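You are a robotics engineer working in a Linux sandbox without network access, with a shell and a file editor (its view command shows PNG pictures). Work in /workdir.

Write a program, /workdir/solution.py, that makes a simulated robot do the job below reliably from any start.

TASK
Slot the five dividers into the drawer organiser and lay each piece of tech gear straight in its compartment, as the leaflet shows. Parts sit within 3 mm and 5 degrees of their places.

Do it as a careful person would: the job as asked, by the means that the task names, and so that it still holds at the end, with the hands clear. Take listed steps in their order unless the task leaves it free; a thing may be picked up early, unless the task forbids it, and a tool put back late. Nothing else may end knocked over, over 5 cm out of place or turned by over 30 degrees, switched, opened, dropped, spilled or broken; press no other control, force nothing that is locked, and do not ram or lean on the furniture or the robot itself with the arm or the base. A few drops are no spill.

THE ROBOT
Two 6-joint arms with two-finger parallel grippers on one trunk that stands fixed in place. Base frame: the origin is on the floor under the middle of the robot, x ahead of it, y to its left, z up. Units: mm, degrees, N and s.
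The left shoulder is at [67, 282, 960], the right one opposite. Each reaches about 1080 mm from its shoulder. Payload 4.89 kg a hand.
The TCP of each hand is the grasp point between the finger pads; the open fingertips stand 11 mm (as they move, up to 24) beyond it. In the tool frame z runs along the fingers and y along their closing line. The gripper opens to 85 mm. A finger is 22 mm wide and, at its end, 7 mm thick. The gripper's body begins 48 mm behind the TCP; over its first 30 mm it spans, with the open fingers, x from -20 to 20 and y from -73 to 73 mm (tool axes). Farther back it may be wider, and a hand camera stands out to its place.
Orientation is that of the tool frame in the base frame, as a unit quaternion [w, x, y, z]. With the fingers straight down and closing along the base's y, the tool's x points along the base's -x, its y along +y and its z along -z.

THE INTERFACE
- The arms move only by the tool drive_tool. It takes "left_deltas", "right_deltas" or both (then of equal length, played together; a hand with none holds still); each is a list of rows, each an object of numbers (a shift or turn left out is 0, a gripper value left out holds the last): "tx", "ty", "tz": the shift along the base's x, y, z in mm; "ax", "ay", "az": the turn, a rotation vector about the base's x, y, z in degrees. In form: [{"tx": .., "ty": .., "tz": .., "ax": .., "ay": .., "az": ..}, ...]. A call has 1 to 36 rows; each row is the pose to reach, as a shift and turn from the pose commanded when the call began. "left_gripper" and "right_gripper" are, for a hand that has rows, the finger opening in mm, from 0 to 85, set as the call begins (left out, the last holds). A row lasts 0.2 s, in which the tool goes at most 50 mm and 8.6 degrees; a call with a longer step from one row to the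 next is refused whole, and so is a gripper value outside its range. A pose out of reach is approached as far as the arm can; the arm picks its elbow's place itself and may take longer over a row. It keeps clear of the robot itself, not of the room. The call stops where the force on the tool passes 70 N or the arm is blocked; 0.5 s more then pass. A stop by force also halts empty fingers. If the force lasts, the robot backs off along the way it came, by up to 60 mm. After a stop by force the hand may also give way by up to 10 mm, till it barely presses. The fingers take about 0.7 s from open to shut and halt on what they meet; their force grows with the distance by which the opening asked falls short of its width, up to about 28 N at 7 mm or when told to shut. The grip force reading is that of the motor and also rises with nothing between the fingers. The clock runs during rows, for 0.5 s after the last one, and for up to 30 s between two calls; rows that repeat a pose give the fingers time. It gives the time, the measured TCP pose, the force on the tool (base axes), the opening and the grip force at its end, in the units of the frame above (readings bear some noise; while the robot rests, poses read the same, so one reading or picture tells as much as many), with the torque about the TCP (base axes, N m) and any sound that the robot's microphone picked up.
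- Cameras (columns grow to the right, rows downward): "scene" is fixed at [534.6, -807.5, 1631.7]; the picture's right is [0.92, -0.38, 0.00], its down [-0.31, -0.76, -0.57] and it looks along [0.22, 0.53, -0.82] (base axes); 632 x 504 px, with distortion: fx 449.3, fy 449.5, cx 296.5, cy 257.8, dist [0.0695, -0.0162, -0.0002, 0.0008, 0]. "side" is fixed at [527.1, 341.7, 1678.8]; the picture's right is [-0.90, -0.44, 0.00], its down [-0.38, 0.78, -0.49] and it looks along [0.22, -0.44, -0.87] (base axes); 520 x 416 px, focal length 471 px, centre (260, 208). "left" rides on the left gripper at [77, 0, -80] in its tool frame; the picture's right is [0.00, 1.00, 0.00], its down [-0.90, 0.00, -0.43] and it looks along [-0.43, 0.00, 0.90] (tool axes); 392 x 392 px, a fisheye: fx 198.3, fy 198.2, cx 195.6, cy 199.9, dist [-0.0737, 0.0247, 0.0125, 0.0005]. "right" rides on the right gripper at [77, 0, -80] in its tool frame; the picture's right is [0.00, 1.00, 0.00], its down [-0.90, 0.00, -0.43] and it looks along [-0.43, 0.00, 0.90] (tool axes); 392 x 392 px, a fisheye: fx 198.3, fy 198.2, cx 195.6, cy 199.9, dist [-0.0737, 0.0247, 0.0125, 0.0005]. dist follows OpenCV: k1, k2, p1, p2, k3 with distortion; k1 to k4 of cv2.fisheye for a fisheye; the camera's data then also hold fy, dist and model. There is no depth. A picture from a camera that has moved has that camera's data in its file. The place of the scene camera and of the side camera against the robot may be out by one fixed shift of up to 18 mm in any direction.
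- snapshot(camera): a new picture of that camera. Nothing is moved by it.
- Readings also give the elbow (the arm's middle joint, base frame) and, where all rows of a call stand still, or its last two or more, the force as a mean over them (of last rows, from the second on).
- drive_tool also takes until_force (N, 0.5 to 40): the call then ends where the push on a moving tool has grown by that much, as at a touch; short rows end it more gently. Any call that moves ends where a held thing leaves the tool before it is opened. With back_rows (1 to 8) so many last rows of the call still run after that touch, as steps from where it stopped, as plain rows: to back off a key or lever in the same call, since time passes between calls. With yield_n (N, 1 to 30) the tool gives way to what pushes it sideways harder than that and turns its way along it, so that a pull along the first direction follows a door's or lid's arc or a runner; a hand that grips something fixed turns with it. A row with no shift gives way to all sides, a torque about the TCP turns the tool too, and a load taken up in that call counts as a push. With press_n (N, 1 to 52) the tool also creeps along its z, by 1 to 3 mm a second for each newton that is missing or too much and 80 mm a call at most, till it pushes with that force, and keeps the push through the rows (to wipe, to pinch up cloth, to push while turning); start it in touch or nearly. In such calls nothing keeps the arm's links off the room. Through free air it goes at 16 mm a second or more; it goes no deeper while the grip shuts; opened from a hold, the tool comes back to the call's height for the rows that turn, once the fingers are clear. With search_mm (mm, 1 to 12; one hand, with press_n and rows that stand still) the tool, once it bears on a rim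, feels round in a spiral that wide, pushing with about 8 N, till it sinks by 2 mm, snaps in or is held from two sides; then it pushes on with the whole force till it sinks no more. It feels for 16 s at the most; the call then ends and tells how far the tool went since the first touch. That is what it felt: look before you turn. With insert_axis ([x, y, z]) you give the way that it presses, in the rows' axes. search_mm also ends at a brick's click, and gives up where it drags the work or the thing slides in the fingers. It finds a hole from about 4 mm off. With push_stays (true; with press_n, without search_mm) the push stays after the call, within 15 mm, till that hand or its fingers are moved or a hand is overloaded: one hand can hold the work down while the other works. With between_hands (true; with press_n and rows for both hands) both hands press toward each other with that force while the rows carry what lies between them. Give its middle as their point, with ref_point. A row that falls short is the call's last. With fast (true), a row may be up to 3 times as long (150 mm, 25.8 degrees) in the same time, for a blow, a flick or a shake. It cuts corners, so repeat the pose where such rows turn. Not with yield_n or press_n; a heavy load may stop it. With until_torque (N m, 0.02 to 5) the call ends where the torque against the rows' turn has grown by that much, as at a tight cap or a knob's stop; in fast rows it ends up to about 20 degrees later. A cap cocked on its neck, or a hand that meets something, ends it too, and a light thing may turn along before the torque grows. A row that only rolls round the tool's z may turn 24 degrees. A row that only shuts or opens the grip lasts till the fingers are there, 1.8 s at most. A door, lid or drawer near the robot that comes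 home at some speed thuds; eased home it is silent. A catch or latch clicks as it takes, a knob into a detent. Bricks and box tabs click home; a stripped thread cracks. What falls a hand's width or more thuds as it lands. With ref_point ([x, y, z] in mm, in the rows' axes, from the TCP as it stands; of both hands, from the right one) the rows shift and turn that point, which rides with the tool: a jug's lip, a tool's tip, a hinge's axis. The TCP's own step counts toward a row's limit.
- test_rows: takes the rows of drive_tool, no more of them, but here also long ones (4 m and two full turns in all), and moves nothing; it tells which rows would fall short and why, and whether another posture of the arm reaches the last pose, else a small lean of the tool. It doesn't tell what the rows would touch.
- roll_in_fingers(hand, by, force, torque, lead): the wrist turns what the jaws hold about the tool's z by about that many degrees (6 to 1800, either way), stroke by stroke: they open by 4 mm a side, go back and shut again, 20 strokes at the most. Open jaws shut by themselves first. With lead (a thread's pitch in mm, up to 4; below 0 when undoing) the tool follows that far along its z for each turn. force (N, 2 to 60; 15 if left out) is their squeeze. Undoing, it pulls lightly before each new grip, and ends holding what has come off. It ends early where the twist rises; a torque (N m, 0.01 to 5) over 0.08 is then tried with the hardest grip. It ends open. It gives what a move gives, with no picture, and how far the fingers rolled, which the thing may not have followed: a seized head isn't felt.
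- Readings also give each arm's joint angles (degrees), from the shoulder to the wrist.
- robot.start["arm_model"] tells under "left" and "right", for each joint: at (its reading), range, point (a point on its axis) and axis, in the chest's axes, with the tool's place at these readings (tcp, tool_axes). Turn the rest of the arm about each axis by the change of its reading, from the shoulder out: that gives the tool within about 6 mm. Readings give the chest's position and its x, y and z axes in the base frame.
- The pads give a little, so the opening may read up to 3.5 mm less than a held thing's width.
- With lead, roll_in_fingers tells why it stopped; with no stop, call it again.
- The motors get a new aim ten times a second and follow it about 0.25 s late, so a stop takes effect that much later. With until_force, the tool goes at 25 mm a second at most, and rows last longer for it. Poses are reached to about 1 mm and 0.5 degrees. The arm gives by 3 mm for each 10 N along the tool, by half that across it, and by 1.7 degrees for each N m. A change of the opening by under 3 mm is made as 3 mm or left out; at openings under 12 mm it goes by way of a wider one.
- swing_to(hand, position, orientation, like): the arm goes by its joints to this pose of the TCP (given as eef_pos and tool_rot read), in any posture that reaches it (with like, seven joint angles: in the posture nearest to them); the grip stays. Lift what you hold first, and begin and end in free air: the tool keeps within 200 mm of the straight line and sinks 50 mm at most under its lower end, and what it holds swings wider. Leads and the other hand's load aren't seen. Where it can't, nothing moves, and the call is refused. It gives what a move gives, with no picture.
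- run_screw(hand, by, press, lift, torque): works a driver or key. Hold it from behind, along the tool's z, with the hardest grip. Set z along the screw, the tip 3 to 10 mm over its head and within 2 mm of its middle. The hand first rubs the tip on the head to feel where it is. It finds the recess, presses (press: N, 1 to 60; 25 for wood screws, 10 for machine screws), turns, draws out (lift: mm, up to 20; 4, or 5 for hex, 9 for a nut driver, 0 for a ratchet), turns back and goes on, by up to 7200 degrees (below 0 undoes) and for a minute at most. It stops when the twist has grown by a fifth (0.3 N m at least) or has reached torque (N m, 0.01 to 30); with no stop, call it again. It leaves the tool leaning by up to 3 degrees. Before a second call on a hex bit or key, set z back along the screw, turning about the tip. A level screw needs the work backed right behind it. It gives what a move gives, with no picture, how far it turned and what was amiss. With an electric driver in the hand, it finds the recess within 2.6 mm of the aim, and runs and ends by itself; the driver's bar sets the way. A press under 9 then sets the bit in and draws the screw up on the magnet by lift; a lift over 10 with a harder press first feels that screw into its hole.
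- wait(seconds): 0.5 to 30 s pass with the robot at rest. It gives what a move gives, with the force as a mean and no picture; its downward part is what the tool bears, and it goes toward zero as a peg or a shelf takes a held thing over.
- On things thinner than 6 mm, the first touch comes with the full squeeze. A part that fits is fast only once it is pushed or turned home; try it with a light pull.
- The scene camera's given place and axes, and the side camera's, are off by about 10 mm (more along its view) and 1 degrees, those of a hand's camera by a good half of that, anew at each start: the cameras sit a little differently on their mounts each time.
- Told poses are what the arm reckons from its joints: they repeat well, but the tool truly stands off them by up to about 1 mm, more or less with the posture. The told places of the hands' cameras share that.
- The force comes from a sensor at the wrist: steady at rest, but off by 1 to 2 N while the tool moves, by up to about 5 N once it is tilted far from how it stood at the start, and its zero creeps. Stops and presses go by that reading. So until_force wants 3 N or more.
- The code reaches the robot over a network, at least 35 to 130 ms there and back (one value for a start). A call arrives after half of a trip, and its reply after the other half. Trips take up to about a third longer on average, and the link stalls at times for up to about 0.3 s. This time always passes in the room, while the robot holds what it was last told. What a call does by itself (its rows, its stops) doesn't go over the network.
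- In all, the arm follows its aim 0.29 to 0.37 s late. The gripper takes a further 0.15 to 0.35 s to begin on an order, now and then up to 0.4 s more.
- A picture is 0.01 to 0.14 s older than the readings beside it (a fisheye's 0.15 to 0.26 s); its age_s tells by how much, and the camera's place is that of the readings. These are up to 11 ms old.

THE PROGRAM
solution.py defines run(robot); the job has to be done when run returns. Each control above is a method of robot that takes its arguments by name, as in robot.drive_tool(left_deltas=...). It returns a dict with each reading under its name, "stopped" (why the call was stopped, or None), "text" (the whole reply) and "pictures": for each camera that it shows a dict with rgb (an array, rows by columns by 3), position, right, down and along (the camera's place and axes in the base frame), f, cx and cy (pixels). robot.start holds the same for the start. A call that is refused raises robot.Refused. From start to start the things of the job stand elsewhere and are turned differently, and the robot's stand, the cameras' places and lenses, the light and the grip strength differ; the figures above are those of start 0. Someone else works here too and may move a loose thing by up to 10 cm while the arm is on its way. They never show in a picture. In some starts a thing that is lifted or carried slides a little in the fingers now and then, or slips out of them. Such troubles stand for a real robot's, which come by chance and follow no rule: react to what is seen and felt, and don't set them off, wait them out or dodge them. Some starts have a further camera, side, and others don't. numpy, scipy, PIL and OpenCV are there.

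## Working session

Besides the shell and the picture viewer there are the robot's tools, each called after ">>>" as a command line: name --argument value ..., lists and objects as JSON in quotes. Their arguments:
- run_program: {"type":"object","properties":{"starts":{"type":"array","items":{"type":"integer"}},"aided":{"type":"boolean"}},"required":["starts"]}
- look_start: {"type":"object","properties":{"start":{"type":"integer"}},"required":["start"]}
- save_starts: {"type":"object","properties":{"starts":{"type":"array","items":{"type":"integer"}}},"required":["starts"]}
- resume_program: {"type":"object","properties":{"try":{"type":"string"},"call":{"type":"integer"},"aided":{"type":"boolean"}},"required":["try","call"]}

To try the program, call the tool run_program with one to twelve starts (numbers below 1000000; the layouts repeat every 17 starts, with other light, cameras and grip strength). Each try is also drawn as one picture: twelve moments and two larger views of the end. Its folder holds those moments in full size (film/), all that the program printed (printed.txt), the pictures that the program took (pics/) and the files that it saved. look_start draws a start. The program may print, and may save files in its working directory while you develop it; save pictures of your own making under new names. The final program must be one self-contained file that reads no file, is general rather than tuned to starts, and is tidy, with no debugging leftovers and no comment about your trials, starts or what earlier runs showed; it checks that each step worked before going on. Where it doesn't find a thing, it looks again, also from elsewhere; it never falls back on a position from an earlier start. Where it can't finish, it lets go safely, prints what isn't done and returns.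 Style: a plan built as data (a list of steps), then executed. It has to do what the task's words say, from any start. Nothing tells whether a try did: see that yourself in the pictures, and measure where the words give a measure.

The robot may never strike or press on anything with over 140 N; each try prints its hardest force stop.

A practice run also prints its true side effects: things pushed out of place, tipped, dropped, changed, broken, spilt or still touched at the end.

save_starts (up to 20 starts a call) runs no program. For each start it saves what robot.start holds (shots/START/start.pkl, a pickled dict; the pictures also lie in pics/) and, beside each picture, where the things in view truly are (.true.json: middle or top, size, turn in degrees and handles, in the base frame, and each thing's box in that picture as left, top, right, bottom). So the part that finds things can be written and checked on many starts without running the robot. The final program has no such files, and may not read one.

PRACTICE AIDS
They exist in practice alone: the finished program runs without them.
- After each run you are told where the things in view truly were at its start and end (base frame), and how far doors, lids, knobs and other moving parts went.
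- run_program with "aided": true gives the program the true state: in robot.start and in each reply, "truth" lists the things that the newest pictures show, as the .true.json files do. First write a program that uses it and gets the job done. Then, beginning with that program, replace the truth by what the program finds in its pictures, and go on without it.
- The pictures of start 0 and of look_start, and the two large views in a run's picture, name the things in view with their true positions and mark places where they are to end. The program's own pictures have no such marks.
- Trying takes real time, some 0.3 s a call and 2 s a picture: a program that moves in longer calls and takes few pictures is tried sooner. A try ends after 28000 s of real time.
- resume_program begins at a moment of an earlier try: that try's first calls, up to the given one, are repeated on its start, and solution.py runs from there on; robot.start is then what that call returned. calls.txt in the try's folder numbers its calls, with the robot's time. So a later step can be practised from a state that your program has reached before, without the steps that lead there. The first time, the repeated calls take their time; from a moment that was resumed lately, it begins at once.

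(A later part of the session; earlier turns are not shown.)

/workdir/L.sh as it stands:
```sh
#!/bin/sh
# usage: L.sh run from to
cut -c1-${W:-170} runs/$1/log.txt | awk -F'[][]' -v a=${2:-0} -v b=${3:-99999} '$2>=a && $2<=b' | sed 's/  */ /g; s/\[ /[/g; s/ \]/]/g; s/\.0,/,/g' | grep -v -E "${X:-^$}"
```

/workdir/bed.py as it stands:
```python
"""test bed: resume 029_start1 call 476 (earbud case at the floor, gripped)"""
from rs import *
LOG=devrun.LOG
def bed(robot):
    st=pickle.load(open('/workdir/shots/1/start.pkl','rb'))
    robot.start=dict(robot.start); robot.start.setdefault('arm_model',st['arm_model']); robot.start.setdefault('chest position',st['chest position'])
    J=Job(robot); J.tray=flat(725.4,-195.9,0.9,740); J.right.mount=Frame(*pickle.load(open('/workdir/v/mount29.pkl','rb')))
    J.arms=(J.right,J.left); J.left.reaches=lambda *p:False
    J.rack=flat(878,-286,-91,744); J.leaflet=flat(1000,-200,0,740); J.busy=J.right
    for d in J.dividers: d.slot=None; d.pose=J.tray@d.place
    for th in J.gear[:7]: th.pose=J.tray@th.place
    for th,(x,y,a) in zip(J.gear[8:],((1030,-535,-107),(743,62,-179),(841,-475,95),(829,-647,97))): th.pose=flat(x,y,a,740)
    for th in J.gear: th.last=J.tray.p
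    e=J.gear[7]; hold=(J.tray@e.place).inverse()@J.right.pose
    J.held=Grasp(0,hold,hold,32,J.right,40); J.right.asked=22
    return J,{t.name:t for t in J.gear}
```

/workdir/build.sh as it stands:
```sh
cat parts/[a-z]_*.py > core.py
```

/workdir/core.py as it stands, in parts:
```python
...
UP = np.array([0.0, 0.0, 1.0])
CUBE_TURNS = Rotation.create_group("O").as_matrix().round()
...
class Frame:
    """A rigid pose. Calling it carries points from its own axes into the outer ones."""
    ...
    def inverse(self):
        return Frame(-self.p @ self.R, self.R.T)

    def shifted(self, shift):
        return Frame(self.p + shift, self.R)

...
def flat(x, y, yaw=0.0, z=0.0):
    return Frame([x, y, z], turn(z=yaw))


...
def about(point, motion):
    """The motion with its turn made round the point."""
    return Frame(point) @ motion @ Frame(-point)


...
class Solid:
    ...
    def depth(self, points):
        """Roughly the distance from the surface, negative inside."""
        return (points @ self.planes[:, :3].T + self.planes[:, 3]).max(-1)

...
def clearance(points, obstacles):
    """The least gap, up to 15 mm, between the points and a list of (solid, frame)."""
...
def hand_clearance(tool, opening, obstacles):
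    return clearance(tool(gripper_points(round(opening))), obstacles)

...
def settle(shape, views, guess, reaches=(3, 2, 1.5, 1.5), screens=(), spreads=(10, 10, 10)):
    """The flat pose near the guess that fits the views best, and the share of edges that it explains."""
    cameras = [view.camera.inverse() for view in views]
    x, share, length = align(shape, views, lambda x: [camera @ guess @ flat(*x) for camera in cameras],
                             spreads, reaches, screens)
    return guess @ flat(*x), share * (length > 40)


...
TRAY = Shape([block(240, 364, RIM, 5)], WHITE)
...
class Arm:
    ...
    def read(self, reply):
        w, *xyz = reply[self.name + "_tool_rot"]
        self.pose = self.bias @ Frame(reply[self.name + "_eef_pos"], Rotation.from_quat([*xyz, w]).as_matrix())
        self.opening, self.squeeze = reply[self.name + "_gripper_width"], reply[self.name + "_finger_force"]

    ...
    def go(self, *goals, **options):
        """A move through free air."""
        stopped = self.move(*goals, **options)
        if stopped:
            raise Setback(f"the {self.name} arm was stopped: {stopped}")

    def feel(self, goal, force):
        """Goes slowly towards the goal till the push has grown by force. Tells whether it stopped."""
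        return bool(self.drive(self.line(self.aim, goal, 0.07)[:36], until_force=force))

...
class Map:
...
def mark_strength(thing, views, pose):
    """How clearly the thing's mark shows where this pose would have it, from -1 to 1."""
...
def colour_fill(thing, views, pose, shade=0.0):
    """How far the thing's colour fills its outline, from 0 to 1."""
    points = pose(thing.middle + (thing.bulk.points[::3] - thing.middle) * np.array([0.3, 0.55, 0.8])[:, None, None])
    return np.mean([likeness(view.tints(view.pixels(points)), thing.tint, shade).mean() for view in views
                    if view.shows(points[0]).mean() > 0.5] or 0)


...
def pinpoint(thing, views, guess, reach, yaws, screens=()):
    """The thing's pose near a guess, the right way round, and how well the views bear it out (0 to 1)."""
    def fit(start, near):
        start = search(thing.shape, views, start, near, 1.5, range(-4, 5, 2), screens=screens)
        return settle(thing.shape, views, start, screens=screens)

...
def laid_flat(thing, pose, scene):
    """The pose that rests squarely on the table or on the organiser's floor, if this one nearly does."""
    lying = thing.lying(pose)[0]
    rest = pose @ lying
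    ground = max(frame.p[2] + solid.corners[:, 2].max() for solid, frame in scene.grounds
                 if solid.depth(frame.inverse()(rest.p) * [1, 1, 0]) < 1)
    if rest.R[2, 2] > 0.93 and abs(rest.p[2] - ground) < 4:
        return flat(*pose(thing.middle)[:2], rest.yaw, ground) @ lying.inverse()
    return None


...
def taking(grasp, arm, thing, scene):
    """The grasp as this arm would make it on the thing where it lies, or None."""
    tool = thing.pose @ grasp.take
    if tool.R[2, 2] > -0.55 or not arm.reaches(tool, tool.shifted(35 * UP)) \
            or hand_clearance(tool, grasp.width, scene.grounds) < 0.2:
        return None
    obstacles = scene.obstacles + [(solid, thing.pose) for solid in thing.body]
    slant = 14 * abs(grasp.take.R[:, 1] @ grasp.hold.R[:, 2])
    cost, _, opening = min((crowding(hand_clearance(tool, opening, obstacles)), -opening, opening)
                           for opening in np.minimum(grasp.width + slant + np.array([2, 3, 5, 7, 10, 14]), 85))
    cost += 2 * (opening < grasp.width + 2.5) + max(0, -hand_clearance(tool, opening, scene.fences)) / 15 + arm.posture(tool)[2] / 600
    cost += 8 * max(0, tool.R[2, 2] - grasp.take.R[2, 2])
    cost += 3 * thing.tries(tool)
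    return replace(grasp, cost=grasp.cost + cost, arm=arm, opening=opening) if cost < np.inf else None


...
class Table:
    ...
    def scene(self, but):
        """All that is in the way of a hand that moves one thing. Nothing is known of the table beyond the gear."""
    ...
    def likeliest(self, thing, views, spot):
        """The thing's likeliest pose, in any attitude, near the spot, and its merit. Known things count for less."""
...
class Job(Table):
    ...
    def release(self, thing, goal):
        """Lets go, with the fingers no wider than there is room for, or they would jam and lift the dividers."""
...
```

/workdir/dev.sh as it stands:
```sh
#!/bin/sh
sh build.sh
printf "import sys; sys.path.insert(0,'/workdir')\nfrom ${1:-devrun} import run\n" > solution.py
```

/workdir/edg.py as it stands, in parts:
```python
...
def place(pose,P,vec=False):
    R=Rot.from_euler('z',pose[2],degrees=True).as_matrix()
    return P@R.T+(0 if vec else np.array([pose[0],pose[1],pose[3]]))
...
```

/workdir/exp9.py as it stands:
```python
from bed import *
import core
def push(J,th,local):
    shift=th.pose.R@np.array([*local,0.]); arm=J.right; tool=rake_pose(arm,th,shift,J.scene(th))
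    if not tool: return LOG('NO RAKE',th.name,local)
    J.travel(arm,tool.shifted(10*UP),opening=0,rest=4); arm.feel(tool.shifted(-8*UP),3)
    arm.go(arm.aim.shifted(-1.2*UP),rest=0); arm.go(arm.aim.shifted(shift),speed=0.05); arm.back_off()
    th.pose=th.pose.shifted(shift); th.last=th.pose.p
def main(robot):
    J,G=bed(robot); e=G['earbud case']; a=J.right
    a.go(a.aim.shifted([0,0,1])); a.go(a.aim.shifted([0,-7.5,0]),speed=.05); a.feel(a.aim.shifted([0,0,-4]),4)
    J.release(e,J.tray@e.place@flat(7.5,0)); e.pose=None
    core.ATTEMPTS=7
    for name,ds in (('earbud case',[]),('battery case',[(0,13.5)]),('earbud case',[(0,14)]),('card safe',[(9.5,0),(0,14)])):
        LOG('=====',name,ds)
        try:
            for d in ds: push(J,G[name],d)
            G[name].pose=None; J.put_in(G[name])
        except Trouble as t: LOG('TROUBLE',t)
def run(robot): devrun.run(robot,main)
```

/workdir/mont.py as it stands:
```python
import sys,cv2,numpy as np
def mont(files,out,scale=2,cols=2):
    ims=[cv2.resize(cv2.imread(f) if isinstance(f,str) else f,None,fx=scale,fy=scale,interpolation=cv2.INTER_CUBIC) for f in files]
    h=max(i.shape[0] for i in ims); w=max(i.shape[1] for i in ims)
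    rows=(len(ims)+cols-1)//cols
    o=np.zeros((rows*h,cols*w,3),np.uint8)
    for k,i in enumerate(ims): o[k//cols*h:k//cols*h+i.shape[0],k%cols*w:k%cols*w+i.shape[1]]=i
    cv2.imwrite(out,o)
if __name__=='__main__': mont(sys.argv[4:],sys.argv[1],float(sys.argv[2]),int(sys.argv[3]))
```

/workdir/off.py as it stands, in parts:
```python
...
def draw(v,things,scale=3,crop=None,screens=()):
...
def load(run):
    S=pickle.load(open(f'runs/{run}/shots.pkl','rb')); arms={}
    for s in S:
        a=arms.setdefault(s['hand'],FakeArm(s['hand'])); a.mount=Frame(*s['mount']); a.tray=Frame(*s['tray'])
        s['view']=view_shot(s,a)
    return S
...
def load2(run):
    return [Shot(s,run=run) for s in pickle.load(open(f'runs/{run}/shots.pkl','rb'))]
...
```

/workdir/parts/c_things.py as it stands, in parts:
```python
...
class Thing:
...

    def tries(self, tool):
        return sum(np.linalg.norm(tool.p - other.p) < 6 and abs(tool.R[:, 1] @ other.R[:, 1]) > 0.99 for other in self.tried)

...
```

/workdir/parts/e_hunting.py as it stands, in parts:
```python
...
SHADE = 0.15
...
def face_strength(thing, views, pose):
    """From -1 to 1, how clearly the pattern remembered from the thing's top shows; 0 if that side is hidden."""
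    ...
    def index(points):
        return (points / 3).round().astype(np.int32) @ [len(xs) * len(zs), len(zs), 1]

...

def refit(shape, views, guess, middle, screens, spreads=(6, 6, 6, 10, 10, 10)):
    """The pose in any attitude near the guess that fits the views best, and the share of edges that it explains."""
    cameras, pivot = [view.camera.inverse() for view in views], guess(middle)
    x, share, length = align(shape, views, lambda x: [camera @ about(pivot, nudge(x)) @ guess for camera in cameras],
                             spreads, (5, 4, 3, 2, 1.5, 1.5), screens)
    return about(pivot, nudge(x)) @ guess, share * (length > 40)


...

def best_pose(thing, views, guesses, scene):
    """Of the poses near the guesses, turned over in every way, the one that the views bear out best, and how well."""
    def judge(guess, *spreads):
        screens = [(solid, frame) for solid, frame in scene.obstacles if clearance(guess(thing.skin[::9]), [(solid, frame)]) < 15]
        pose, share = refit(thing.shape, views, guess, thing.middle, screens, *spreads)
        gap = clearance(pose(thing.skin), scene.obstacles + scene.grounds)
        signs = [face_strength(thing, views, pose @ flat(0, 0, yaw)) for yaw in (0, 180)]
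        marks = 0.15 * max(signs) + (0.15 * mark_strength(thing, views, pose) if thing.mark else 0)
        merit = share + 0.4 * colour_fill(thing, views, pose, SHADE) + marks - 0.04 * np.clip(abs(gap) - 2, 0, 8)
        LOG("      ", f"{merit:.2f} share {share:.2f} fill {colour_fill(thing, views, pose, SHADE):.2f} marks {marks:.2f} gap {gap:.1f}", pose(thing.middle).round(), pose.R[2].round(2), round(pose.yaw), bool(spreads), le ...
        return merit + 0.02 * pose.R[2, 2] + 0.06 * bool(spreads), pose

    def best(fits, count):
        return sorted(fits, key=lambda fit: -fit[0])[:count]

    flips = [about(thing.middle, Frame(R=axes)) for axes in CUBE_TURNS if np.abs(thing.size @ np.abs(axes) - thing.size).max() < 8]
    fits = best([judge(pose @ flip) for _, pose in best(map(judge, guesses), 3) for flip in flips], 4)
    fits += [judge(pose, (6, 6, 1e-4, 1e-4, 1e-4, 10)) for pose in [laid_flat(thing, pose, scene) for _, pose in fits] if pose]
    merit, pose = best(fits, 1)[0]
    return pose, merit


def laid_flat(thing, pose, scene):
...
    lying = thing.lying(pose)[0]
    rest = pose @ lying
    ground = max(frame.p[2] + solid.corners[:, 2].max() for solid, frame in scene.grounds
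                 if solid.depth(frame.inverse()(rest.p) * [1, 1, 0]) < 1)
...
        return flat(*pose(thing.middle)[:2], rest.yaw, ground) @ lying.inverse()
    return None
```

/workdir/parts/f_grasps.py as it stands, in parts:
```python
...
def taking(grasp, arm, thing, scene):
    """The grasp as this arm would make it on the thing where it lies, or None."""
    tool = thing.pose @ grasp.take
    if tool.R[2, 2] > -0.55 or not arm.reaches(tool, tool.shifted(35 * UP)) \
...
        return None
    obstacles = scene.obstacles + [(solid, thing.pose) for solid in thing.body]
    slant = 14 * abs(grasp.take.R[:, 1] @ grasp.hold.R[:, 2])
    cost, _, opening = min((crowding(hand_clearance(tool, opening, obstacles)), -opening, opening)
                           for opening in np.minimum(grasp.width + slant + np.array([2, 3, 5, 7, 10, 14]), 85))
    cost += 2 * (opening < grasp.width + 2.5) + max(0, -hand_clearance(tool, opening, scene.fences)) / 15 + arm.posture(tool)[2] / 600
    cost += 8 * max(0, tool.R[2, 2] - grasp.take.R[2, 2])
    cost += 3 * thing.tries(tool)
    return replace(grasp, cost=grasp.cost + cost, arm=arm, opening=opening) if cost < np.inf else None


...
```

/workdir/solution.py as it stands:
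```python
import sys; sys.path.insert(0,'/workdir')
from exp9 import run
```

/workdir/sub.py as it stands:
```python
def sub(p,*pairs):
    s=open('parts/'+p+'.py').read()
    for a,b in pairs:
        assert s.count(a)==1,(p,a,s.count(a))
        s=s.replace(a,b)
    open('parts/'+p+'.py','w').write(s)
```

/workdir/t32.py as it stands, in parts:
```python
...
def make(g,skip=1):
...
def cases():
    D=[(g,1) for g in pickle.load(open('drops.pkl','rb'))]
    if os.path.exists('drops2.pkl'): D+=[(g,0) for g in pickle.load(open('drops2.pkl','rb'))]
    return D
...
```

```bash
cd /workdir && X="tray " ./L.sh 036_start1
```

```text
[5] narrow 32.9 0.0
[5] release 31.9 [0.6 -0.4 0.1] 32.9 0.0
[6] ===== earbud case []
[16] hunt [726. -235. 740.] -> [0.2 -39.1 17.] [-0. 0. 1.] -90 merit 1.36 truth None
[16] earbud case [('right', 34, [90, 10, -0, 0.0], [2.1, -0, 29.8])] cost 21.8 to [0. -32. 4.] [0. 0. 1.]
[20] closed False [0.4 -0.3 0.2] 31.9 32 20.0
[23] over None [-0.3 -0.2 41.6] [0.06 -0.08 -0.01]
[24] down [-0.1 0.4 0.1] 31.9
[26] narrow 32.4 0.0
[26] release 31.9 [0.9 -0.1 -0.1] 32.4 0.0
[33] check 2 [-0.4 0.3] -0.8 0.8 truth None
[33] ===== battery case [(0, 13.5)]
[49] hunt [800. -149. 740.] -> [75.2 45.1 14.] [-0. -0. 1.] -179 merit 1.33 truth [-0.2 0.5 -0.] 0
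[49] battery case [('right', 41.9, [1, 16, 0, -0.0], [0, 3.3, 35.7])] cost 18.2 to [75. 32. 4.] [0. 0. 1.]
[53] closed False [0.2 0.8 0.4] 39.1 33 22.0
[55] SETBACK the fingers didn't close on it
[66] hunt [800. -150. 740.] -> [75.2 46.2 14.] [0. -0. 1.] -179 merit 1.33 truth [-0.2 0.5 -0.] -0
[66] battery case [('right', 39.9, [1, 16, 0, -0.0], [0, 3.3, 35.7])] cost 30.5 to [75. 32. 4.] [0. 0. 1.]
[71] closed False [0.4 0. 0.7] 39.1 33 21.5
[73] SETBACK the fingers didn't close on it
[84] hunt [800. -148. 740.] -> [75.1 46.4 14.] [0. 0. 1.] 1 merit 1.33 truth [0.3 -0.7 -0.] 0
[84] battery case [('right', 39.9, [1, 16, 0, -0.0], [0, -3.3, 35.7])] cost 32.6 to [75. 32. 4.] [0. 0. 1.]
[89] closed False [-0.4 -0.4 0.3] 39.6 33 22.2
[91] SETBACK the fingers didn't close on it
[102] hunt [800. -148. 740.] -> [75.2 46. 14.] [0. -0. 1.] -179 merit 1.33 truth [-0.2 0.3 -0.] 0
[102] battery case [('right', 39.8, [-1, 16, -10, 0.0], [10.1, 3.3, 33.7])] cost 31.5 to [75. 32. 4.] [0. 0. 1.]
[106] closed False [-0.6 0. 0.6] 40.1 33 22.0
[108] SETBACK the fingers didn't close on it
[119] hunt [800. -149. 740.] -> [74.2 45.5 14.] [-0. 0. 1.] -179 merit 1.32 truth [-0.2 -0.1 0.] 0
[119] battery case [('right', 40, [1, -0, -0, 0.0], [0, 0, 27.1])] cost 29.4 to [75. 32. 4.] [0. 0. 1.]
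[123] closed False [0. 1. 0.1] 37.2 33 21.7
[125] SETBACK the fingers didn't close on it
[136] hunt [799. -149. 740.] -> [74. 45.5 14.] [0. 0. 1.] -179 merit 1.31 truth [-0.3 0.8 0.] -0
[136] battery case [('right', 40, [1, -0, 0, 0.0], [-8, 0, 27.1])] cost 30.7 to [75. 32. 4.] [0. 0. 1.]
[140] closed False [-0.2 0.9 0.3] 36.7 33 21.8
[142] SETBACK the fingers didn't close on it
[153] hunt [799. -149. 740.] -> [73.8 45.2 14.] [-0. -0. 1.] -179 merit 1.31 truth [-0.5 0.5 -0.] 0
[153] battery case [('right', 41.9, [1, 16, 0, -0.0], [0, 3.3, 35.7])] cost 28.3 to [75. 32. 4.] [0. 0. 1.]
[157] closed False [0.1 0.2 0.6] 39.1 33 21.7
[159] SETBACK the fingers didn't close on it
[160] TROUBLE too many attempts have failed
[160] ===== earbud case [(0, 14)]
[175] hunt [740. -227. 740.] -> [15.7 -29.9 20.8] [0.1 0.95 0.3] 93 merit 0.93 truth None
[175] earbud case [('right', 42.3, [88, -9, -29, 0.0], [3.3, 26.9, 10.2])] cost 9.8 to [-20. -287. 16.] [0. 1. 0.]
[178] closed False [-1.2 0.5 -0.3] 18.0 25.5 4.4
[180] SETBACK the fingers didn't close on it
[201] TRAY [5.7 -1.9 0.] 0.41 1.0
[201] hunt [742. -226. 740.] -> [16.3 -30.8 19.5] [0.79 0.08 0.61] 81 merit 0.94 truth None
[201] rake right [-0.6 26.7 -0.] [748.8 -254.1 792.1]
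[217] hunt [748. -218. 740.] -> [17.6 -22.8 17.] [0. 0. 1.] -90 merit 1.19 truth None
[217] earbud case [('right', 49.9, [90, 0, -16, 0.0], [-0, -3.4, 39.1])] cost 9.9 to [0. -32. 4.] [0. 0. 1.]
[220] closed False [-1.4 0.5 0.3] 37.7 32 21.8
[222] SETBACK the fingers didn't close on it
[243] TRAY [2.5 0.3 0.] -0.04 1.0
[243] hunt [749. -220. 740.] -> [16.8 -23.3 16.1] [-0.06 0.19 0.98] 90 merit 1.14 truth None
[243] earbud case [('right', 51.9, [-1, 0, -9, 0.0], [-0.7, 7.7, 31.2])] cost 15.9 to [-31. -299. 0.] [0. 0. 1.]
[246] closed False [0.1 -0.2 0.9] 48.5 44 22.0
[248] SETBACK the fingers didn't close on it
[259] hunt [751. -220. 740.] -> [17.6 -21.1 23.1] [0.25 0.1 0.96] 91 merit 0.99 truth None
[259] earbud case [('right', 47.8, [90, -5, -2, 0.0], [4.2, 1.6, 39.2])] cost 8.5 to [0. -32. 4.] [0. 0. 1.]
[262] closed False [-1.4 0.2 0.1] 36.0 32 22.4
[264] SETBACK the fingers didn't close on it
[276] hunt [752. -218. 740.] -> [18.2 -23.7 19.2] [0.1 0.82 -0.56] -90 merit 1.06 truth None
[276] earbud case [('right', 30.4, [92, -5, -34, 0.0], [0, 34.3, 12.8])] cost 10.8 to [-31. -312. 16.] [0. 1. 0.]
[279] closed False [-1. 0. -0.6] 13.9 23.4 1.9
[281] SETBACK the fingers didn't close on it
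[302] TRAY [5.9 -0.1 0.] 0.75 1.0
[302] hunt [752. -221. 740.] -> [13.6 -23.6 17.] [0. 0. 1.] -88 merit 1.23 truth None
[302] earbud case [('right', 43, [92, -10, -4, 0.0], [-2.1, -0.8, 37.2])] cost 9.1 to [0. -32. 4.] [0. 0. 1.]
[305] closed False [1.4 0.5 0.8] 36.0 32 21.6
[307] SETBACK the fingers didn't close on it
[308] TROUBLE too many attempts have failed
[308] ===== card safe [(9.5, 0), (0, 14)]
[329] hunt [825. -212. 740.] -> [83.4 -19.9 17.4] [-0.01 -0.58 0.82] 2 merit 1.13 truth [0.4 0.3 -3.9] 0
[329] card safe [('right', 49.9, [2, -19, -0, 0.0], [0, -3.4, 32.1])] cost 7.3 to [75. -32. 4.] [0. 0. 1.]
[333] closed False [0.2 2.6 4.4] 25.9 32 8.0
[335] SETBACK the fingers didn't close on it
[355] TRAY [-0.1 -2.4 0.] -0.29 1.0
[355] hunt [824. -214. 740.] -> [83.5 -19.7 14.5] [0. -0. 1.] -1 merit 1.18 truth [0.4 -1.3 -0.5] -0
[355] card safe [('right', 46, [-1, -0, -0, 0.0], [0, 0, 27.2])] cost 3.6 to [75. -32. 4.] [0. 0. 1.]
[358] closed False [-0.1 1.6 0.5] 37.9 32 21.5
[360] SETBACK the fingers didn't close on it
[371] hunt [824. -217. 740.] -> [83.9 -19. 18.1] [-0.04 -0.6 0.8] -1 merit 1.18 truth [0.3 0.8 -4.5] 0
[371] card safe [('right', 48.9, [1, -24, -8, 0.0], [-10.1, -2.5, 32.6])] cost 8.2 to [75. -32. 4.] [0. 0. 1.]
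[375] closed False [-0.4 3.4 3.] 25.9 32 6.5
[377] SETBACK the fingers didn't close on it
[388] hunt [824. -216. 740.] -> [83.5 -21.4 14.5] [0. -0. 1.] -1 merit 1.12 truth [0.4 -0.6 -0.5] 0
[388] rake right [-0.1 4.2 0.] [824.3 -240.8 788.2]
[404] hunt [824. -218. 740.] -> [83.5 -20.6 14.5] [0. 0. 1.] 178 merit 1.15 truth [-0.5 1.4 -0.5] -0
[404] rake right [-0.1 3.4 -0.] [824.3 -240.1 788.2]
[420] hunt [824. -218. 740.] -> [83.5 -20.9 14.5] [-0. -0. 1.] -2 merit 1.19 truth [0.5 -1.1 -0.5] 0
[420] card safe [('right', 47.8, [-4, 7, -20, 0.0], [-12.2, -1.6, 32.2])] cost 10.6 to [75. -32. 4.] [0. 0. 1.]
[424] closed False [0. 0.8 0.3] 39.6 32 21.6
[426] SETBACK the fingers didn't close on it
[437] hunt [824. -218. 740.] -> [83.3 -21.5 14.5] [-0. 0. 1.] 178 merit 1.14 truth [-0.6 0.5 -0.5] 1
[437] card safe [('right', 48.9, [-3, 12, -10, 0.0], [2.1, 2.5, 36.6])] cost 12.0 to [75. -32. 4.] [0. 0. 1.]
[441] closed False [-0.2 0.8 0.3] 40.1 32 21.6
[443] SETBACK the fingers didn't close on it
[444] TROUBLE too many attempts have failed
[444] end, cpu 388 pictures 129 t 2760.7
```

```bash
cd /workdir && python - <<'EOF'
from sub import sub
sub('f_grasps',
('''            or hand_clearance(tool, grasp.width, scene.grounds) < 0.2:
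        return None
''','''            or hand_clearance(tool, grasp.width, scene.grounds) < 0.2 or hand_clearance(tool, grasp.width, scene.obstacles) < -0.5:
        return None
'''))
sub('e_hunting',
('''    """The pose that rests squarely on the table or on the organiser's floor, if this one nearly does."""''',
'''    """The pose that rests squarely on the table or on the organiser's floor, if this one is near that."""'''),
('''    if rest.R[2, 2] > 0.93 and abs(rest.p[2] - ground) < 4:''','''    if abs(rest.p[2] - ground) < 9:'''))
from off import *
S=load2('036_start1')
D=pickle.load(open('drops2.pkl','rb'))
for k,s in enumerate(S):
    if 'at' in s and s['call'] in (175,201,243,259,276,329,355,371,388): D.append([dict(x) for x in S[k-4:k+1]]); print(len(D)+35,s['tag'],s['call'])
pickle.dump(D,open('drops2.pkl','wb'))
EOF
sh build.sh; export OMP_NUM_THREADS=1 OPENBLAS_NUM_THREADS=1; (python t32.py 42 43 44 > o1.txt 2>&1 &  python t32.py 45 46 47 > o2.txt 2>&1; wait); cat o1.txt o2.txt; python - <<'EOF'
from t32 import *
D=cases(); rows=[]
for k in (42,43,45):
    J,th,V,c,t=make([dict(s) for s in D[k][0]],D[k][1]); rows.append(np.hstack([draw(v,[],4,(c+15*UP,32)) for v in V]))
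cv2.imwrite('v/m.png',np.vstack(rows))
EOF
```

```text
42 lost earbud case 175
43 lost earbud case 259
44 lost earbud case 276
45 lost card safe 329
46 lost card safe 371
47 lost card safe 388
42 earbud case 11 None merit 0.95 e13 t3 y-91
43 earbud case 11 None merit 0.98 e23 t16 y91
44 earbud case 12 None merit 1.06 e19 t124 y-90
45 card safe 15 ([0, -3, 14], 0, -178.0) merit 1.27 e1 t0 y-178
46 card safe 13 ([0, -1, 14], 0, 179.0) merit 1.29 e1 t0 y179
47 card safe 16 ([0, -3, 14], 0, 179.0) merit 1.26 e1 t0 y-1
```

View /workdir/v/m.png

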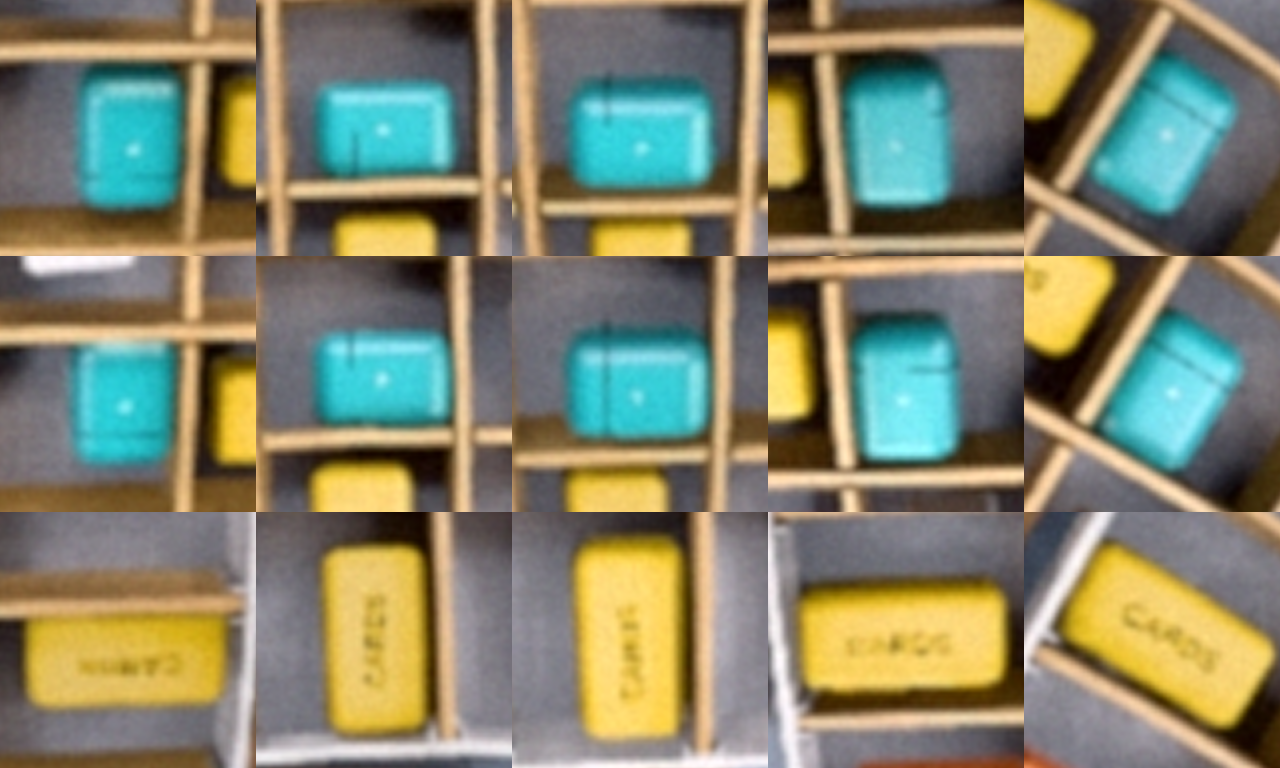

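```bash
cd /workdir && python - <<'EOF'
from t32 import *
import core
D=cases(); rows=[]
for k in (42,44):
    J,th,V,c,t=make([dict(s) for s in D[k][0]],D[k][1])
    t2,sh=settle(TRAY,V,J.tray,(4,3,2,1.5)); print('tray',(J.tray.inverse()@t2).p.round(1),sh, J.tray.p)
    L=[]; core.LOG=lambda *a,**k: L.append(' '.join(map(str,a)))
    pose,m=J.likeliest(th,V,c); print('\n'.join(sorted(L[:-4],reverse=True)[:4]+L[-4:]))
    p,b=pinpoint(th,V,flat(*pose(th.middle)[:2],-90,744),6,(-4,0,4),J.scene(th).obstacles); print(p.p,p.yaw,b,clearance(p(th.skin),J.scene(th).obstacles))
    rows.append(np.hstack([draw(v,[(th.shape,p)],4,(p(th.middle),32),J.scene(th).obstacles) for v in V]))
cv2.imwrite('v/m.png',np.vstack(rows))
EOF
```

```text
tray [ 0.1 -0.9  0. ] 0.9999999999997025 [ 725.38560776 -195.93157869  740.        ]
       0.95 share 0.55 fill 0.72 marks 0.11 gap -2.0 [ 741. -227.  755.] [-0.21  0.07  0.97] -87 False
       0.93 share 0.56 fill 0.72 marks 0.13 gap -3.1 [ 741. -228.  753.] [-0.12  0.18  0.98] -88 False
       0.93 share 0.53 fill 0.70 marks 0.13 gap -2.0 [ 742. -228.  753.] [ 0.05 -0.02  1.  ] -91 False
       0.90 share 0.53 fill 0.72 marks 0.12 gap -2.8 [ 741. -228.  752.] [ 0.07 -0.14  0.99] 91 False
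       0.71 share 0.52 fill 0.69 marks -0.08 gap -2.0 [ 743. -230.  757.] [-0.  0.  1.] -89 True
       0.79 share 0.54 fill 0.69 marks -0.02 gap -2.0 [ 743. -229.  757.] [-0.  0.  1.] -89 True
       0.76 share 0.55 fill 0.69 marks -0.06 gap -2.0 [ 743. -229.  757.] [ 0. -0.  1.] 91 True
       0.84 share 0.52 fill 0.68 marks 0.04 gap -2.0 [ 743. -230.  757.] [-0. -0. -1.] -88 True
[ 742.77914074 -228.62266996  744.        ] -90.28329739677972 0.36880677481111784 -1.9991610270587898
tray [ 1.5 -0.3  0. ] 0.994662045899093 [ 733.57212663 -197.28842084  740.        ]
       1.07 share 0.77 fill 0.70 marks 0.02 gap -2.0 [ 752. -221.  759.] [ 0.1   0.82 -0.56] -90 False
       1.02 share 0.75 fill 0.71 marks -0.01 gap -2.0 [ 752. -221.  759.] [-0.09 -0.83 -0.55] 90 False
       1.02 share 0.73 fill 0.71 marks 0.00 gap -2.0 [ 751. -221.  760.] [ 0.1   0.95 -0.31] -92 False
       1.01 share 0.74 fill 0.73 marks -0.02 gap -2.0 [ 751. -220.  760.] [-0.11 -0.94 -0.31] 88 False
       0.65 share 0.52 fill 0.71 marks -0.15 gap -1.5 [ 749. -219.  760.] [-0.  1.  0.] -88 True
       0.64 share 0.50 fill 0.71 marks -0.15 gap -1.5 [ 749. -220.  760.] [-0.  1.  0.] -88 True
       0.67 share 0.52 fill 0.73 marks -0.14 gap -1.5 [ 749. -219.  760.] [ 0. -1.  0.] 92 True
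       0.67 share 0.52 fill 0.73 marks -0.14 gap -1.5 [ 749. -219.  760.] [ 0. -1.  0.] 92 True
[ 751.00545555 -220.85429765  744.        ] -84.35370133728146 0.584147620264018 -1.994293447833229
```

View /workdir/v/m.png

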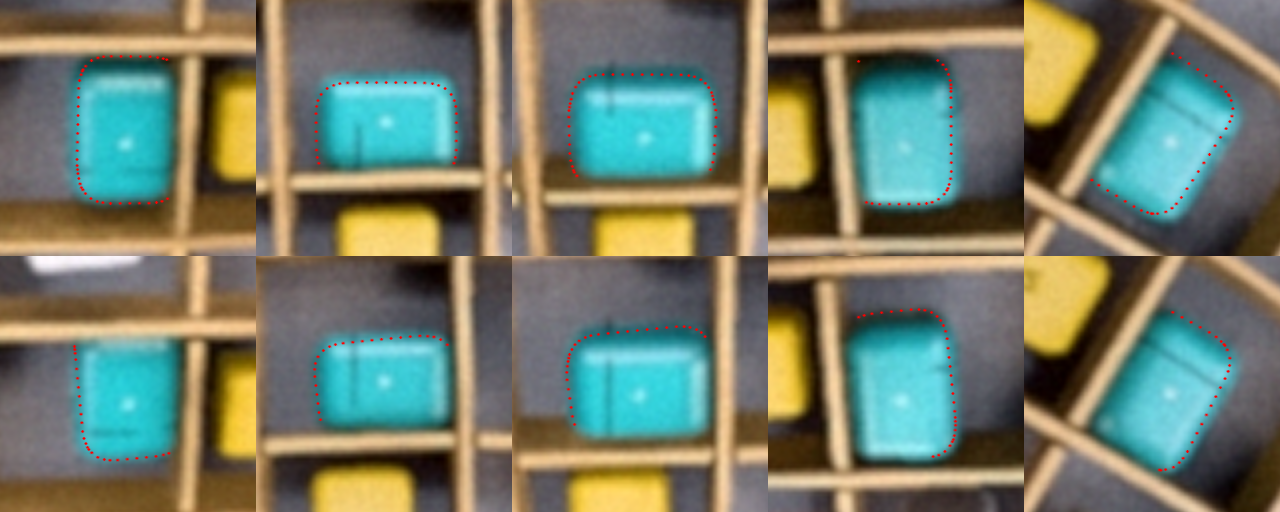

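```bash
cd /workdir && python - <<'EOF'
s=open('parts/e_hunting.py').read()
i=s.index('def best_pose(')
s=s[:i]+'''def best_pose(thing, views, guesses, scene):
    """Of the poses near the guesses, turned over in every way, the one that the views bear out best, and how well."""
    def judge(guess, *limits):
        screens = [(solid, frame) for solid, frame in scene.obstacles if clearance(guess(thing.skin[::9]), [(solid, frame)]) < 15]
        pose, share = refit(thing.shape, views, guess, thing.middle, screens, *limits)
        gaps = [clearance(pose(thing.shrunk(depth)), screens + scene.grounds) for depth in (0, 2, 4, 6, 8)]
        unreal = 0.04 * np.clip(gaps[0] - 2, 0, 8) + 0.08 * sum(gap < 0 for gap in gaps[1:])
        signs = [face_strength(thing, views, pose @ flat(0, 0, yaw)) for yaw in (0, 180)]
        marks = 0.15 * max(signs) + (0.15 * mark_strength(thing, views, pose) if thing.mark else 0)
        merit = share + 0.4 * colour_fill(thing, views, pose, SHADE) + marks - unreal
        LOG("      ", f"{merit:.2f} share {share:.2f} fill {colour_fill(thing, views, pose, SHADE):.2f} marks {marks:.2f} unreal {unreal:.2f}", pose(thing.middle).round(), pose.R[2].round(2), round(pose.yaw), bool(limits), level=2)
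        return merit + 0.02 * pose.R[2, 2] + 0.06 * bool(limits), pose

    def best(fits, count):
        return sorted(fits, key=lambda fit: -fit[0])[:count]

    flips = [about(thing.middle, Frame(R=axes)) for axes in CUBE_TURNS if np.abs(thing.size @ np.abs(axes) - thing.size).max() < 8]
    fits = best([judge(pose @ flip) for _, pose in best(map(judge, guesses), 3) for flip in flips], 3)
    resting = [laid_flat(thing, pose, scene) for pose in [fits[0][1] @ flip for flip in flips] + [pose for _, pose in fits[1:]]]
    fits += [judge(pose, (6, 6, 1e-4, 1e-4, 1e-4, 10), (2, 1.5, 1.5)) for pose in resting if pose]
    merit, pose = best(fits, 1)[0]
    return pose, merit


def laid_flat(thing, pose, scene):
    """The nearest pose that rests squarely and freely on the table or the organiser's floor, or None if that is far."""
    lying = thing.lying(pose)[0]
    rest = pose @ lying
    ground = max(frame.p[2] + solid.corners[:, 2].max() for solid, frame in scene.grounds
                 if solid.depth(frame.inverse()(rest.p) * [1, 1, 0]) < 1)
    shifts = sorted(itertools.product(range(-6, 7, 2), repeat=2), key=np.linalg.norm) if abs(rest.p[2] - ground) < 9 else []
    poses = (flat(*pose(thing.middle)[:2], rest.yaw, ground) @ flat(*shift) @ lying.inverse() for shift in shifts)
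    return next((pose for pose in poses if all(clearance(pose(thing.shrunk(depth)), scene.obstacles) > 0 for depth in (1, 4))), None)

'''
open('parts/e_hunting.py','w').write(s)
from sub import sub
sub('e_hunting',('''screens, spreads=(6, 6, 6, 10, 10, 10)):''','''screens, spreads=(6, 6, 6, 10, 10, 10), reaches=(5, 4, 3, 2, 1.5, 1.5)):'''),
('''spreads, (5, 4, 3, 2, 1.5, 1.5), screens)''','''spreads, reaches, screens)'''))
sub('c_things',('''    def tries(self, tool):''','''    def shrunk(self, depth):
        """Points that lie about this deep under its skin."""
        return self.middle + (self.skin - self.middle) * np.maximum(1 - 2 * depth / np.array(self.size), 0)

    def tries(self, tool):'''))
EOF
sh build.sh; export OMP_NUM_THREADS=1 OPENBLAS_NUM_THREADS=1; (python t32.py 42 43 44 45 46 47 36 37 38 39 41 0 1 2 3 4 5 6 7 8 9 10 > o1.txt 2>&1 &  python t32.py $(seq 11 24) $(seq 29 35) > o2.txt 2>&1; wait); cat o1.txt o2.txt | sed 's/(\[.*\], /(/; s/merit //' | paste - - 
```

```text
42 earbud case 11 None 1.19 e17 t0 y-89	43 earbud case 11 None 1.41 e17 t0 y-89
44 earbud case 10 None 1.46 e17 t0 y-88	45 card safe 12 (0, -178.0) 1.27 e1 t0 y-178
46 card safe 13 (0, 179.0) 1.30 e1 t0 y-1	47 card safe 14 (0, 179.0) 1.26 e1 t0 y-1
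36 action camera 19 (2, 93.0) 0.97 e1 t5 y97	37 action camera 18 (2, 93.0) 1.17 e1 t3 y93
38 action camera 15 (2, 93.0) 1.27 e2 t2 y93	39 action camera 18 (2, 93.0) 0.64 e201 t99 y3
41 action camera 14 (2, 93.0) 0.70 e241 t97 y60	0 green carton 13 (0, -88.0) 1.31 e1 t0 y-88
1 mouse 17 (0, -92.0) 1.38 e1 t0 y-92	2 battery case 10 (0, 94.0) 1.56 e1 t0 y-86
3 battery case 12 (0, 176.0) 1.43 e0 t0 y-4	4 charger 15 None 1.15 e51 t7 y-91
5 phone clamp 17 (0, -178.0) 0.93 e2 t2 y2	6 card safe 10 (0, -167.0) 1.14 e1 t1 y-167
7 earbud case 10 None 1.33 e17 t0 y-89	8 action camera 14 (0, 149.0) 1.36 e0 t0 y149
9 action camera 15 (0, 161.0) 1.40 e1 t0 y161	10 action camera 16 (0, 0.0) 1.18 e0 t0 y-0
11 tripod 25 (0, -90.0) 1.26 e1 t0 y-89	12 white carton 16 (27, 99.0) 1.18 e1 t27 y98
13 mouse 19 (0, -90.0) 1.37 e1 t0 y-90	14 battery case 12 (0, -177.0) 1.42 e1 t0 y3
15 charger 18 None 1.06 e50 t65 y-86	16 phone clamp 20 (0, -178.0) 1.11 e0 t0 y-177
17 power bank 13 (0, -45.0) 1.45 e1 t1 y-45	18 tripod 24 (0, -87.0) 1.24 e1 t1 y-87
19 microphone 19 (3, -150.0) 1.62 e1 t0 y-150	20 green carton 13 (2, -63.0) 1.26 e1 t3 y117
21 white carton 14 (180, 133.0) 1.28 e0 t180 y133	22 mouse 17 (38, -69.0) 1.30 e1 t39 y-69
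23 battery case 11 (180, 166.0) 1.16 e1 t180 y166	24 charger 15 None 1.63 e18 t0 y13
29 card safe 11 (0, 161.0) 1.34 e0 t2 y160	30 earbud case 9 None 1.19 e31 t90 y-80
31 action camera 18 (14, -7.0) 1.05 e1 t14 y-7	32 power bank 13 (0, -47.0) 1.11 e2 t2 y-48
33 tripod 24 (90, -78.0) 1.31 e1 t90 y-78	34 microphone 19 (4, -99.0) 1.61 e1 t0 y-99
35 short divider 3 14 (89, -114.0) 1.25 e1 t89 y-114	
```

```bash
cd /workdir && cp core.py old/core_ctx7a.py && python - <<'EOF'
s=open('exp9.py').read()
s=s.replace("""    a.go(a.aim.shifted([0,0,1])); a.go(a.aim.shifted([0,-7.5,0]),speed=.05); a.feel(a.aim.shifted([0,0,-4]),4)
    J.release(e,J.tray@e.place@flat(7.5,0)); e.pose=None
""","""    J.release(e,J.tray@e.place)
""").replace("""(('earbud case',[]),('battery case',[(0,13.5)]),('earbud case',[(0,14)]),('card safe',[(9.5,0),(0,14)]))""","""(('battery case',[(0,13)]),('earbud case',[(0,13.5)]),('card safe',[(9.5,0),(0,13.5)]))""").replace("ATTEMPTS=7","ATTEMPTS=6")
open('exp9.py','w').write(s)
EOF
sh dev.sh exp9
```

```text
(no output)
```

>>> resume_program --try "029_start1" --call 476 --aided true

```text
start 1: the program ran to its end; ended at 1852 s after 201 calls; force stops 0; side effects: none; picture: runs/037_start1/film.png
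truly, at the start (base frame, mm): drawer organiser middle [725.0, -197.0, 757.0], turned -89.0 degrees; long divider middle [878.0, -286.0, 758.0], turned -91.0 degrees; long divider middle [902.0, -286.0, 758.0], turned -91.0 degrees; short divider middle [926.0, -287.0, 758.0], turned -91.0 degrees; short divider middle [950.0, -287.0, 758.0], turned -91.0 degrees; short divider middle [974.0, -287.0, 758.0], turned -91.0 degrees; pink travel mouse middle [724.0, -450.0, 755.0], turned -23.0 degrees; green clip microphone carton middle [631.0, 73.0, 757.0], turned -85.0 degrees; purple power bank middle [743.0, 62.0, 752.0], turned -179.0 degrees; mini shotgun microphone middle [829.0, -647.0, 757.0], turned 97.0 degrees; white watch strap carton middle [875.0, 53.0, 752.0], turned -32.0 degrees; folded red tripod middle [841.0, -478.0, 753.0], turned 95.0 degrees; blue phone clamp middle [992.0, 171.0, 756.0], turned -110.0 degrees; orange battery case middle [763.0, -635.0, 750.0], turned 76.0 degrees; grey action camera middle [1030.0, -535.0, 761.0], turned -107.0 degrees; yellow card safe middle [827.0, 152.0, 750.0], turned 148.0 degrees
truly, at the end (base frame, mm): drawer organiser middle [726.0, -196.0, 757.0], turned -89.0 degrees; long divider middle [694.0, -197.0, 758.0], turned -89.0 degrees; long divider middle [757.0, -196.0, 758.0], turned -89.0 degrees; short divider middle [724.0, -132.0, 758.0], turned -179.0 degrees; short divider middle [725.0, -197.0, 758.0], turned -179.0 degrees; short divider middle [727.0, -261.0, 758.0], turned 1.0 degrees; pink travel mouse middle [649.0, -74.0, 759.0], turned -89.0 degrees; green clip microphone carton middle [797.0, -73.0, 761.0], turned -89.0 degrees; purple power bank middle [743.0, 62.0, 752.0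], turned -179.0 degrees; mini shotgun microphone middle [829.0, -647.0, 757.0], turned 97.0 degrees; white watch strap carton middle [722.0, -75.0, 756.0], turned -90.0 degrees; folded red tripod middle [841.0, -478.0, 753.0], turned 95.0 degrees; blue phone clamp middle [649.0, -165.0, 760.0], turned -179.0 degrees; orange battery case middle [801.0, -163.0, 754.0], turned -179.0 degrees; grey action camera middle [1030.0, -535.0, 761.0], turned -107.0 degrees; yellow card safe middle [801.0, -227.0, 754.0], turned -179.0 degrees
```

```bash
cd /workdir && X="tray |narrow|release|over" ./L.sh 037_start1 | sed 's/hunt \[.*\] ->/hunt/'
```

```text
[3] ===== battery case [(0, 13)]
[20] hunt [74.9 44.6 14.] [-0. -0. 1.] -178 merit 1.3 truth [-0.4 0.9 0.] -1
[20] rake right [8.9 -12.4 0.] [764.6 -150.7 787.5]
[36] hunt [84. 34.2 14.] [-0. 0. 1.] 2 merit 1.27 truth [0.1 -0.6 0.] 0
[36] rake right [0. -2. -0.] [808.5 -138. 787.5]
[52] hunt [83.9 32.3 14.] [0. 0. 1.] -178 merit 1.27 truth [-0.2 0.8 0.] 0
[52] battery case [('right', 35, [2, 0, -10, 0.0], [10.1, -0, 28.7])] cost 25.9 to [75. 32. 4.] [0. 0. 1.]
[56] closed False [-0.4 -0.1 0.3] 32.9 33 19.2
[60] down [-0.1 -0.4 0.1] 32.9
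[68] check 2 [0.9 1.2] -0.2 0.92 truth [1.5 -0.3 0.] 0
[68] ===== earbud case [(0, 13.5)]
[83] hunt [12.2 -31.5 17.] [-0. 0. 1.] -90 merit 1.05 truth None
[83] rake right [-11.9 -8.6 0.] [737.6 -201.8 793.7]
[99] hunt [1.2 -39.6 17.] [-0. -0. 1.] -87 merit 1.35 truth None
[99] rake right [-1.2 -0. -0.] [749.3 -235.6 792.7]
[115] hunt [0.4 -39.7 17.] [-0. 0. 1.] -88 merit 1.31 truth None
[115] earbud case [('right', 34, [92, -10, -0, 0.0], [-2.1, 0, 29.8])] cost 25.6 to [0. -32. 4.] [0. 0. 1.]
[119] closed False [0.3 -0.4 0.7] 31.9 32 18.6
[123] down [-0.1 -0.4 0.6] 31.9
[132] check 2 [0.2 -0.2] 0.4 0.79 truth None
[132] ===== card safe [(9.5, 0), (0, 13.5)]
[153] hunt [82.7 -20.8 14.5] [0. 0. 1.] -179 merit 1.16 truth [-0.5 0.5 -0.5] -0
[153] rake right [3.2 -11.2 0.] [771.7 -216.2 788.2]
[169] hunt [84.5 -24.6 14.5] [0. 0. 1.] -178 merit 1.29 truth [-0.7 0.7 -0.5] 0
[169] rake right [0.1 -7.5 0.] [810. -203.1 789.5]
[185] hunt [84. -31.2 14.5] [0. 0. 1.] -178 merit 1.27 truth [-0.1 0.2 -0.5] 0
[185] card safe [('right', 34, [2, 0, -10, 0.0], [10.1, -0, 28.8])] cost 34.2 to [75. -32. 4.] [0. 0. 1.]
[189] closed False [0.3 -0. 0.1] 31.9 32 20.3
[193] down [0.2 -0.3 0.3] 31.9
[201] check 2 [0.4 -0.1] -0.5 0.8 truth [-0.6 -0.3 -0.5] -0
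[201] end, cpu 120 pictures 54 t 1851.5
```

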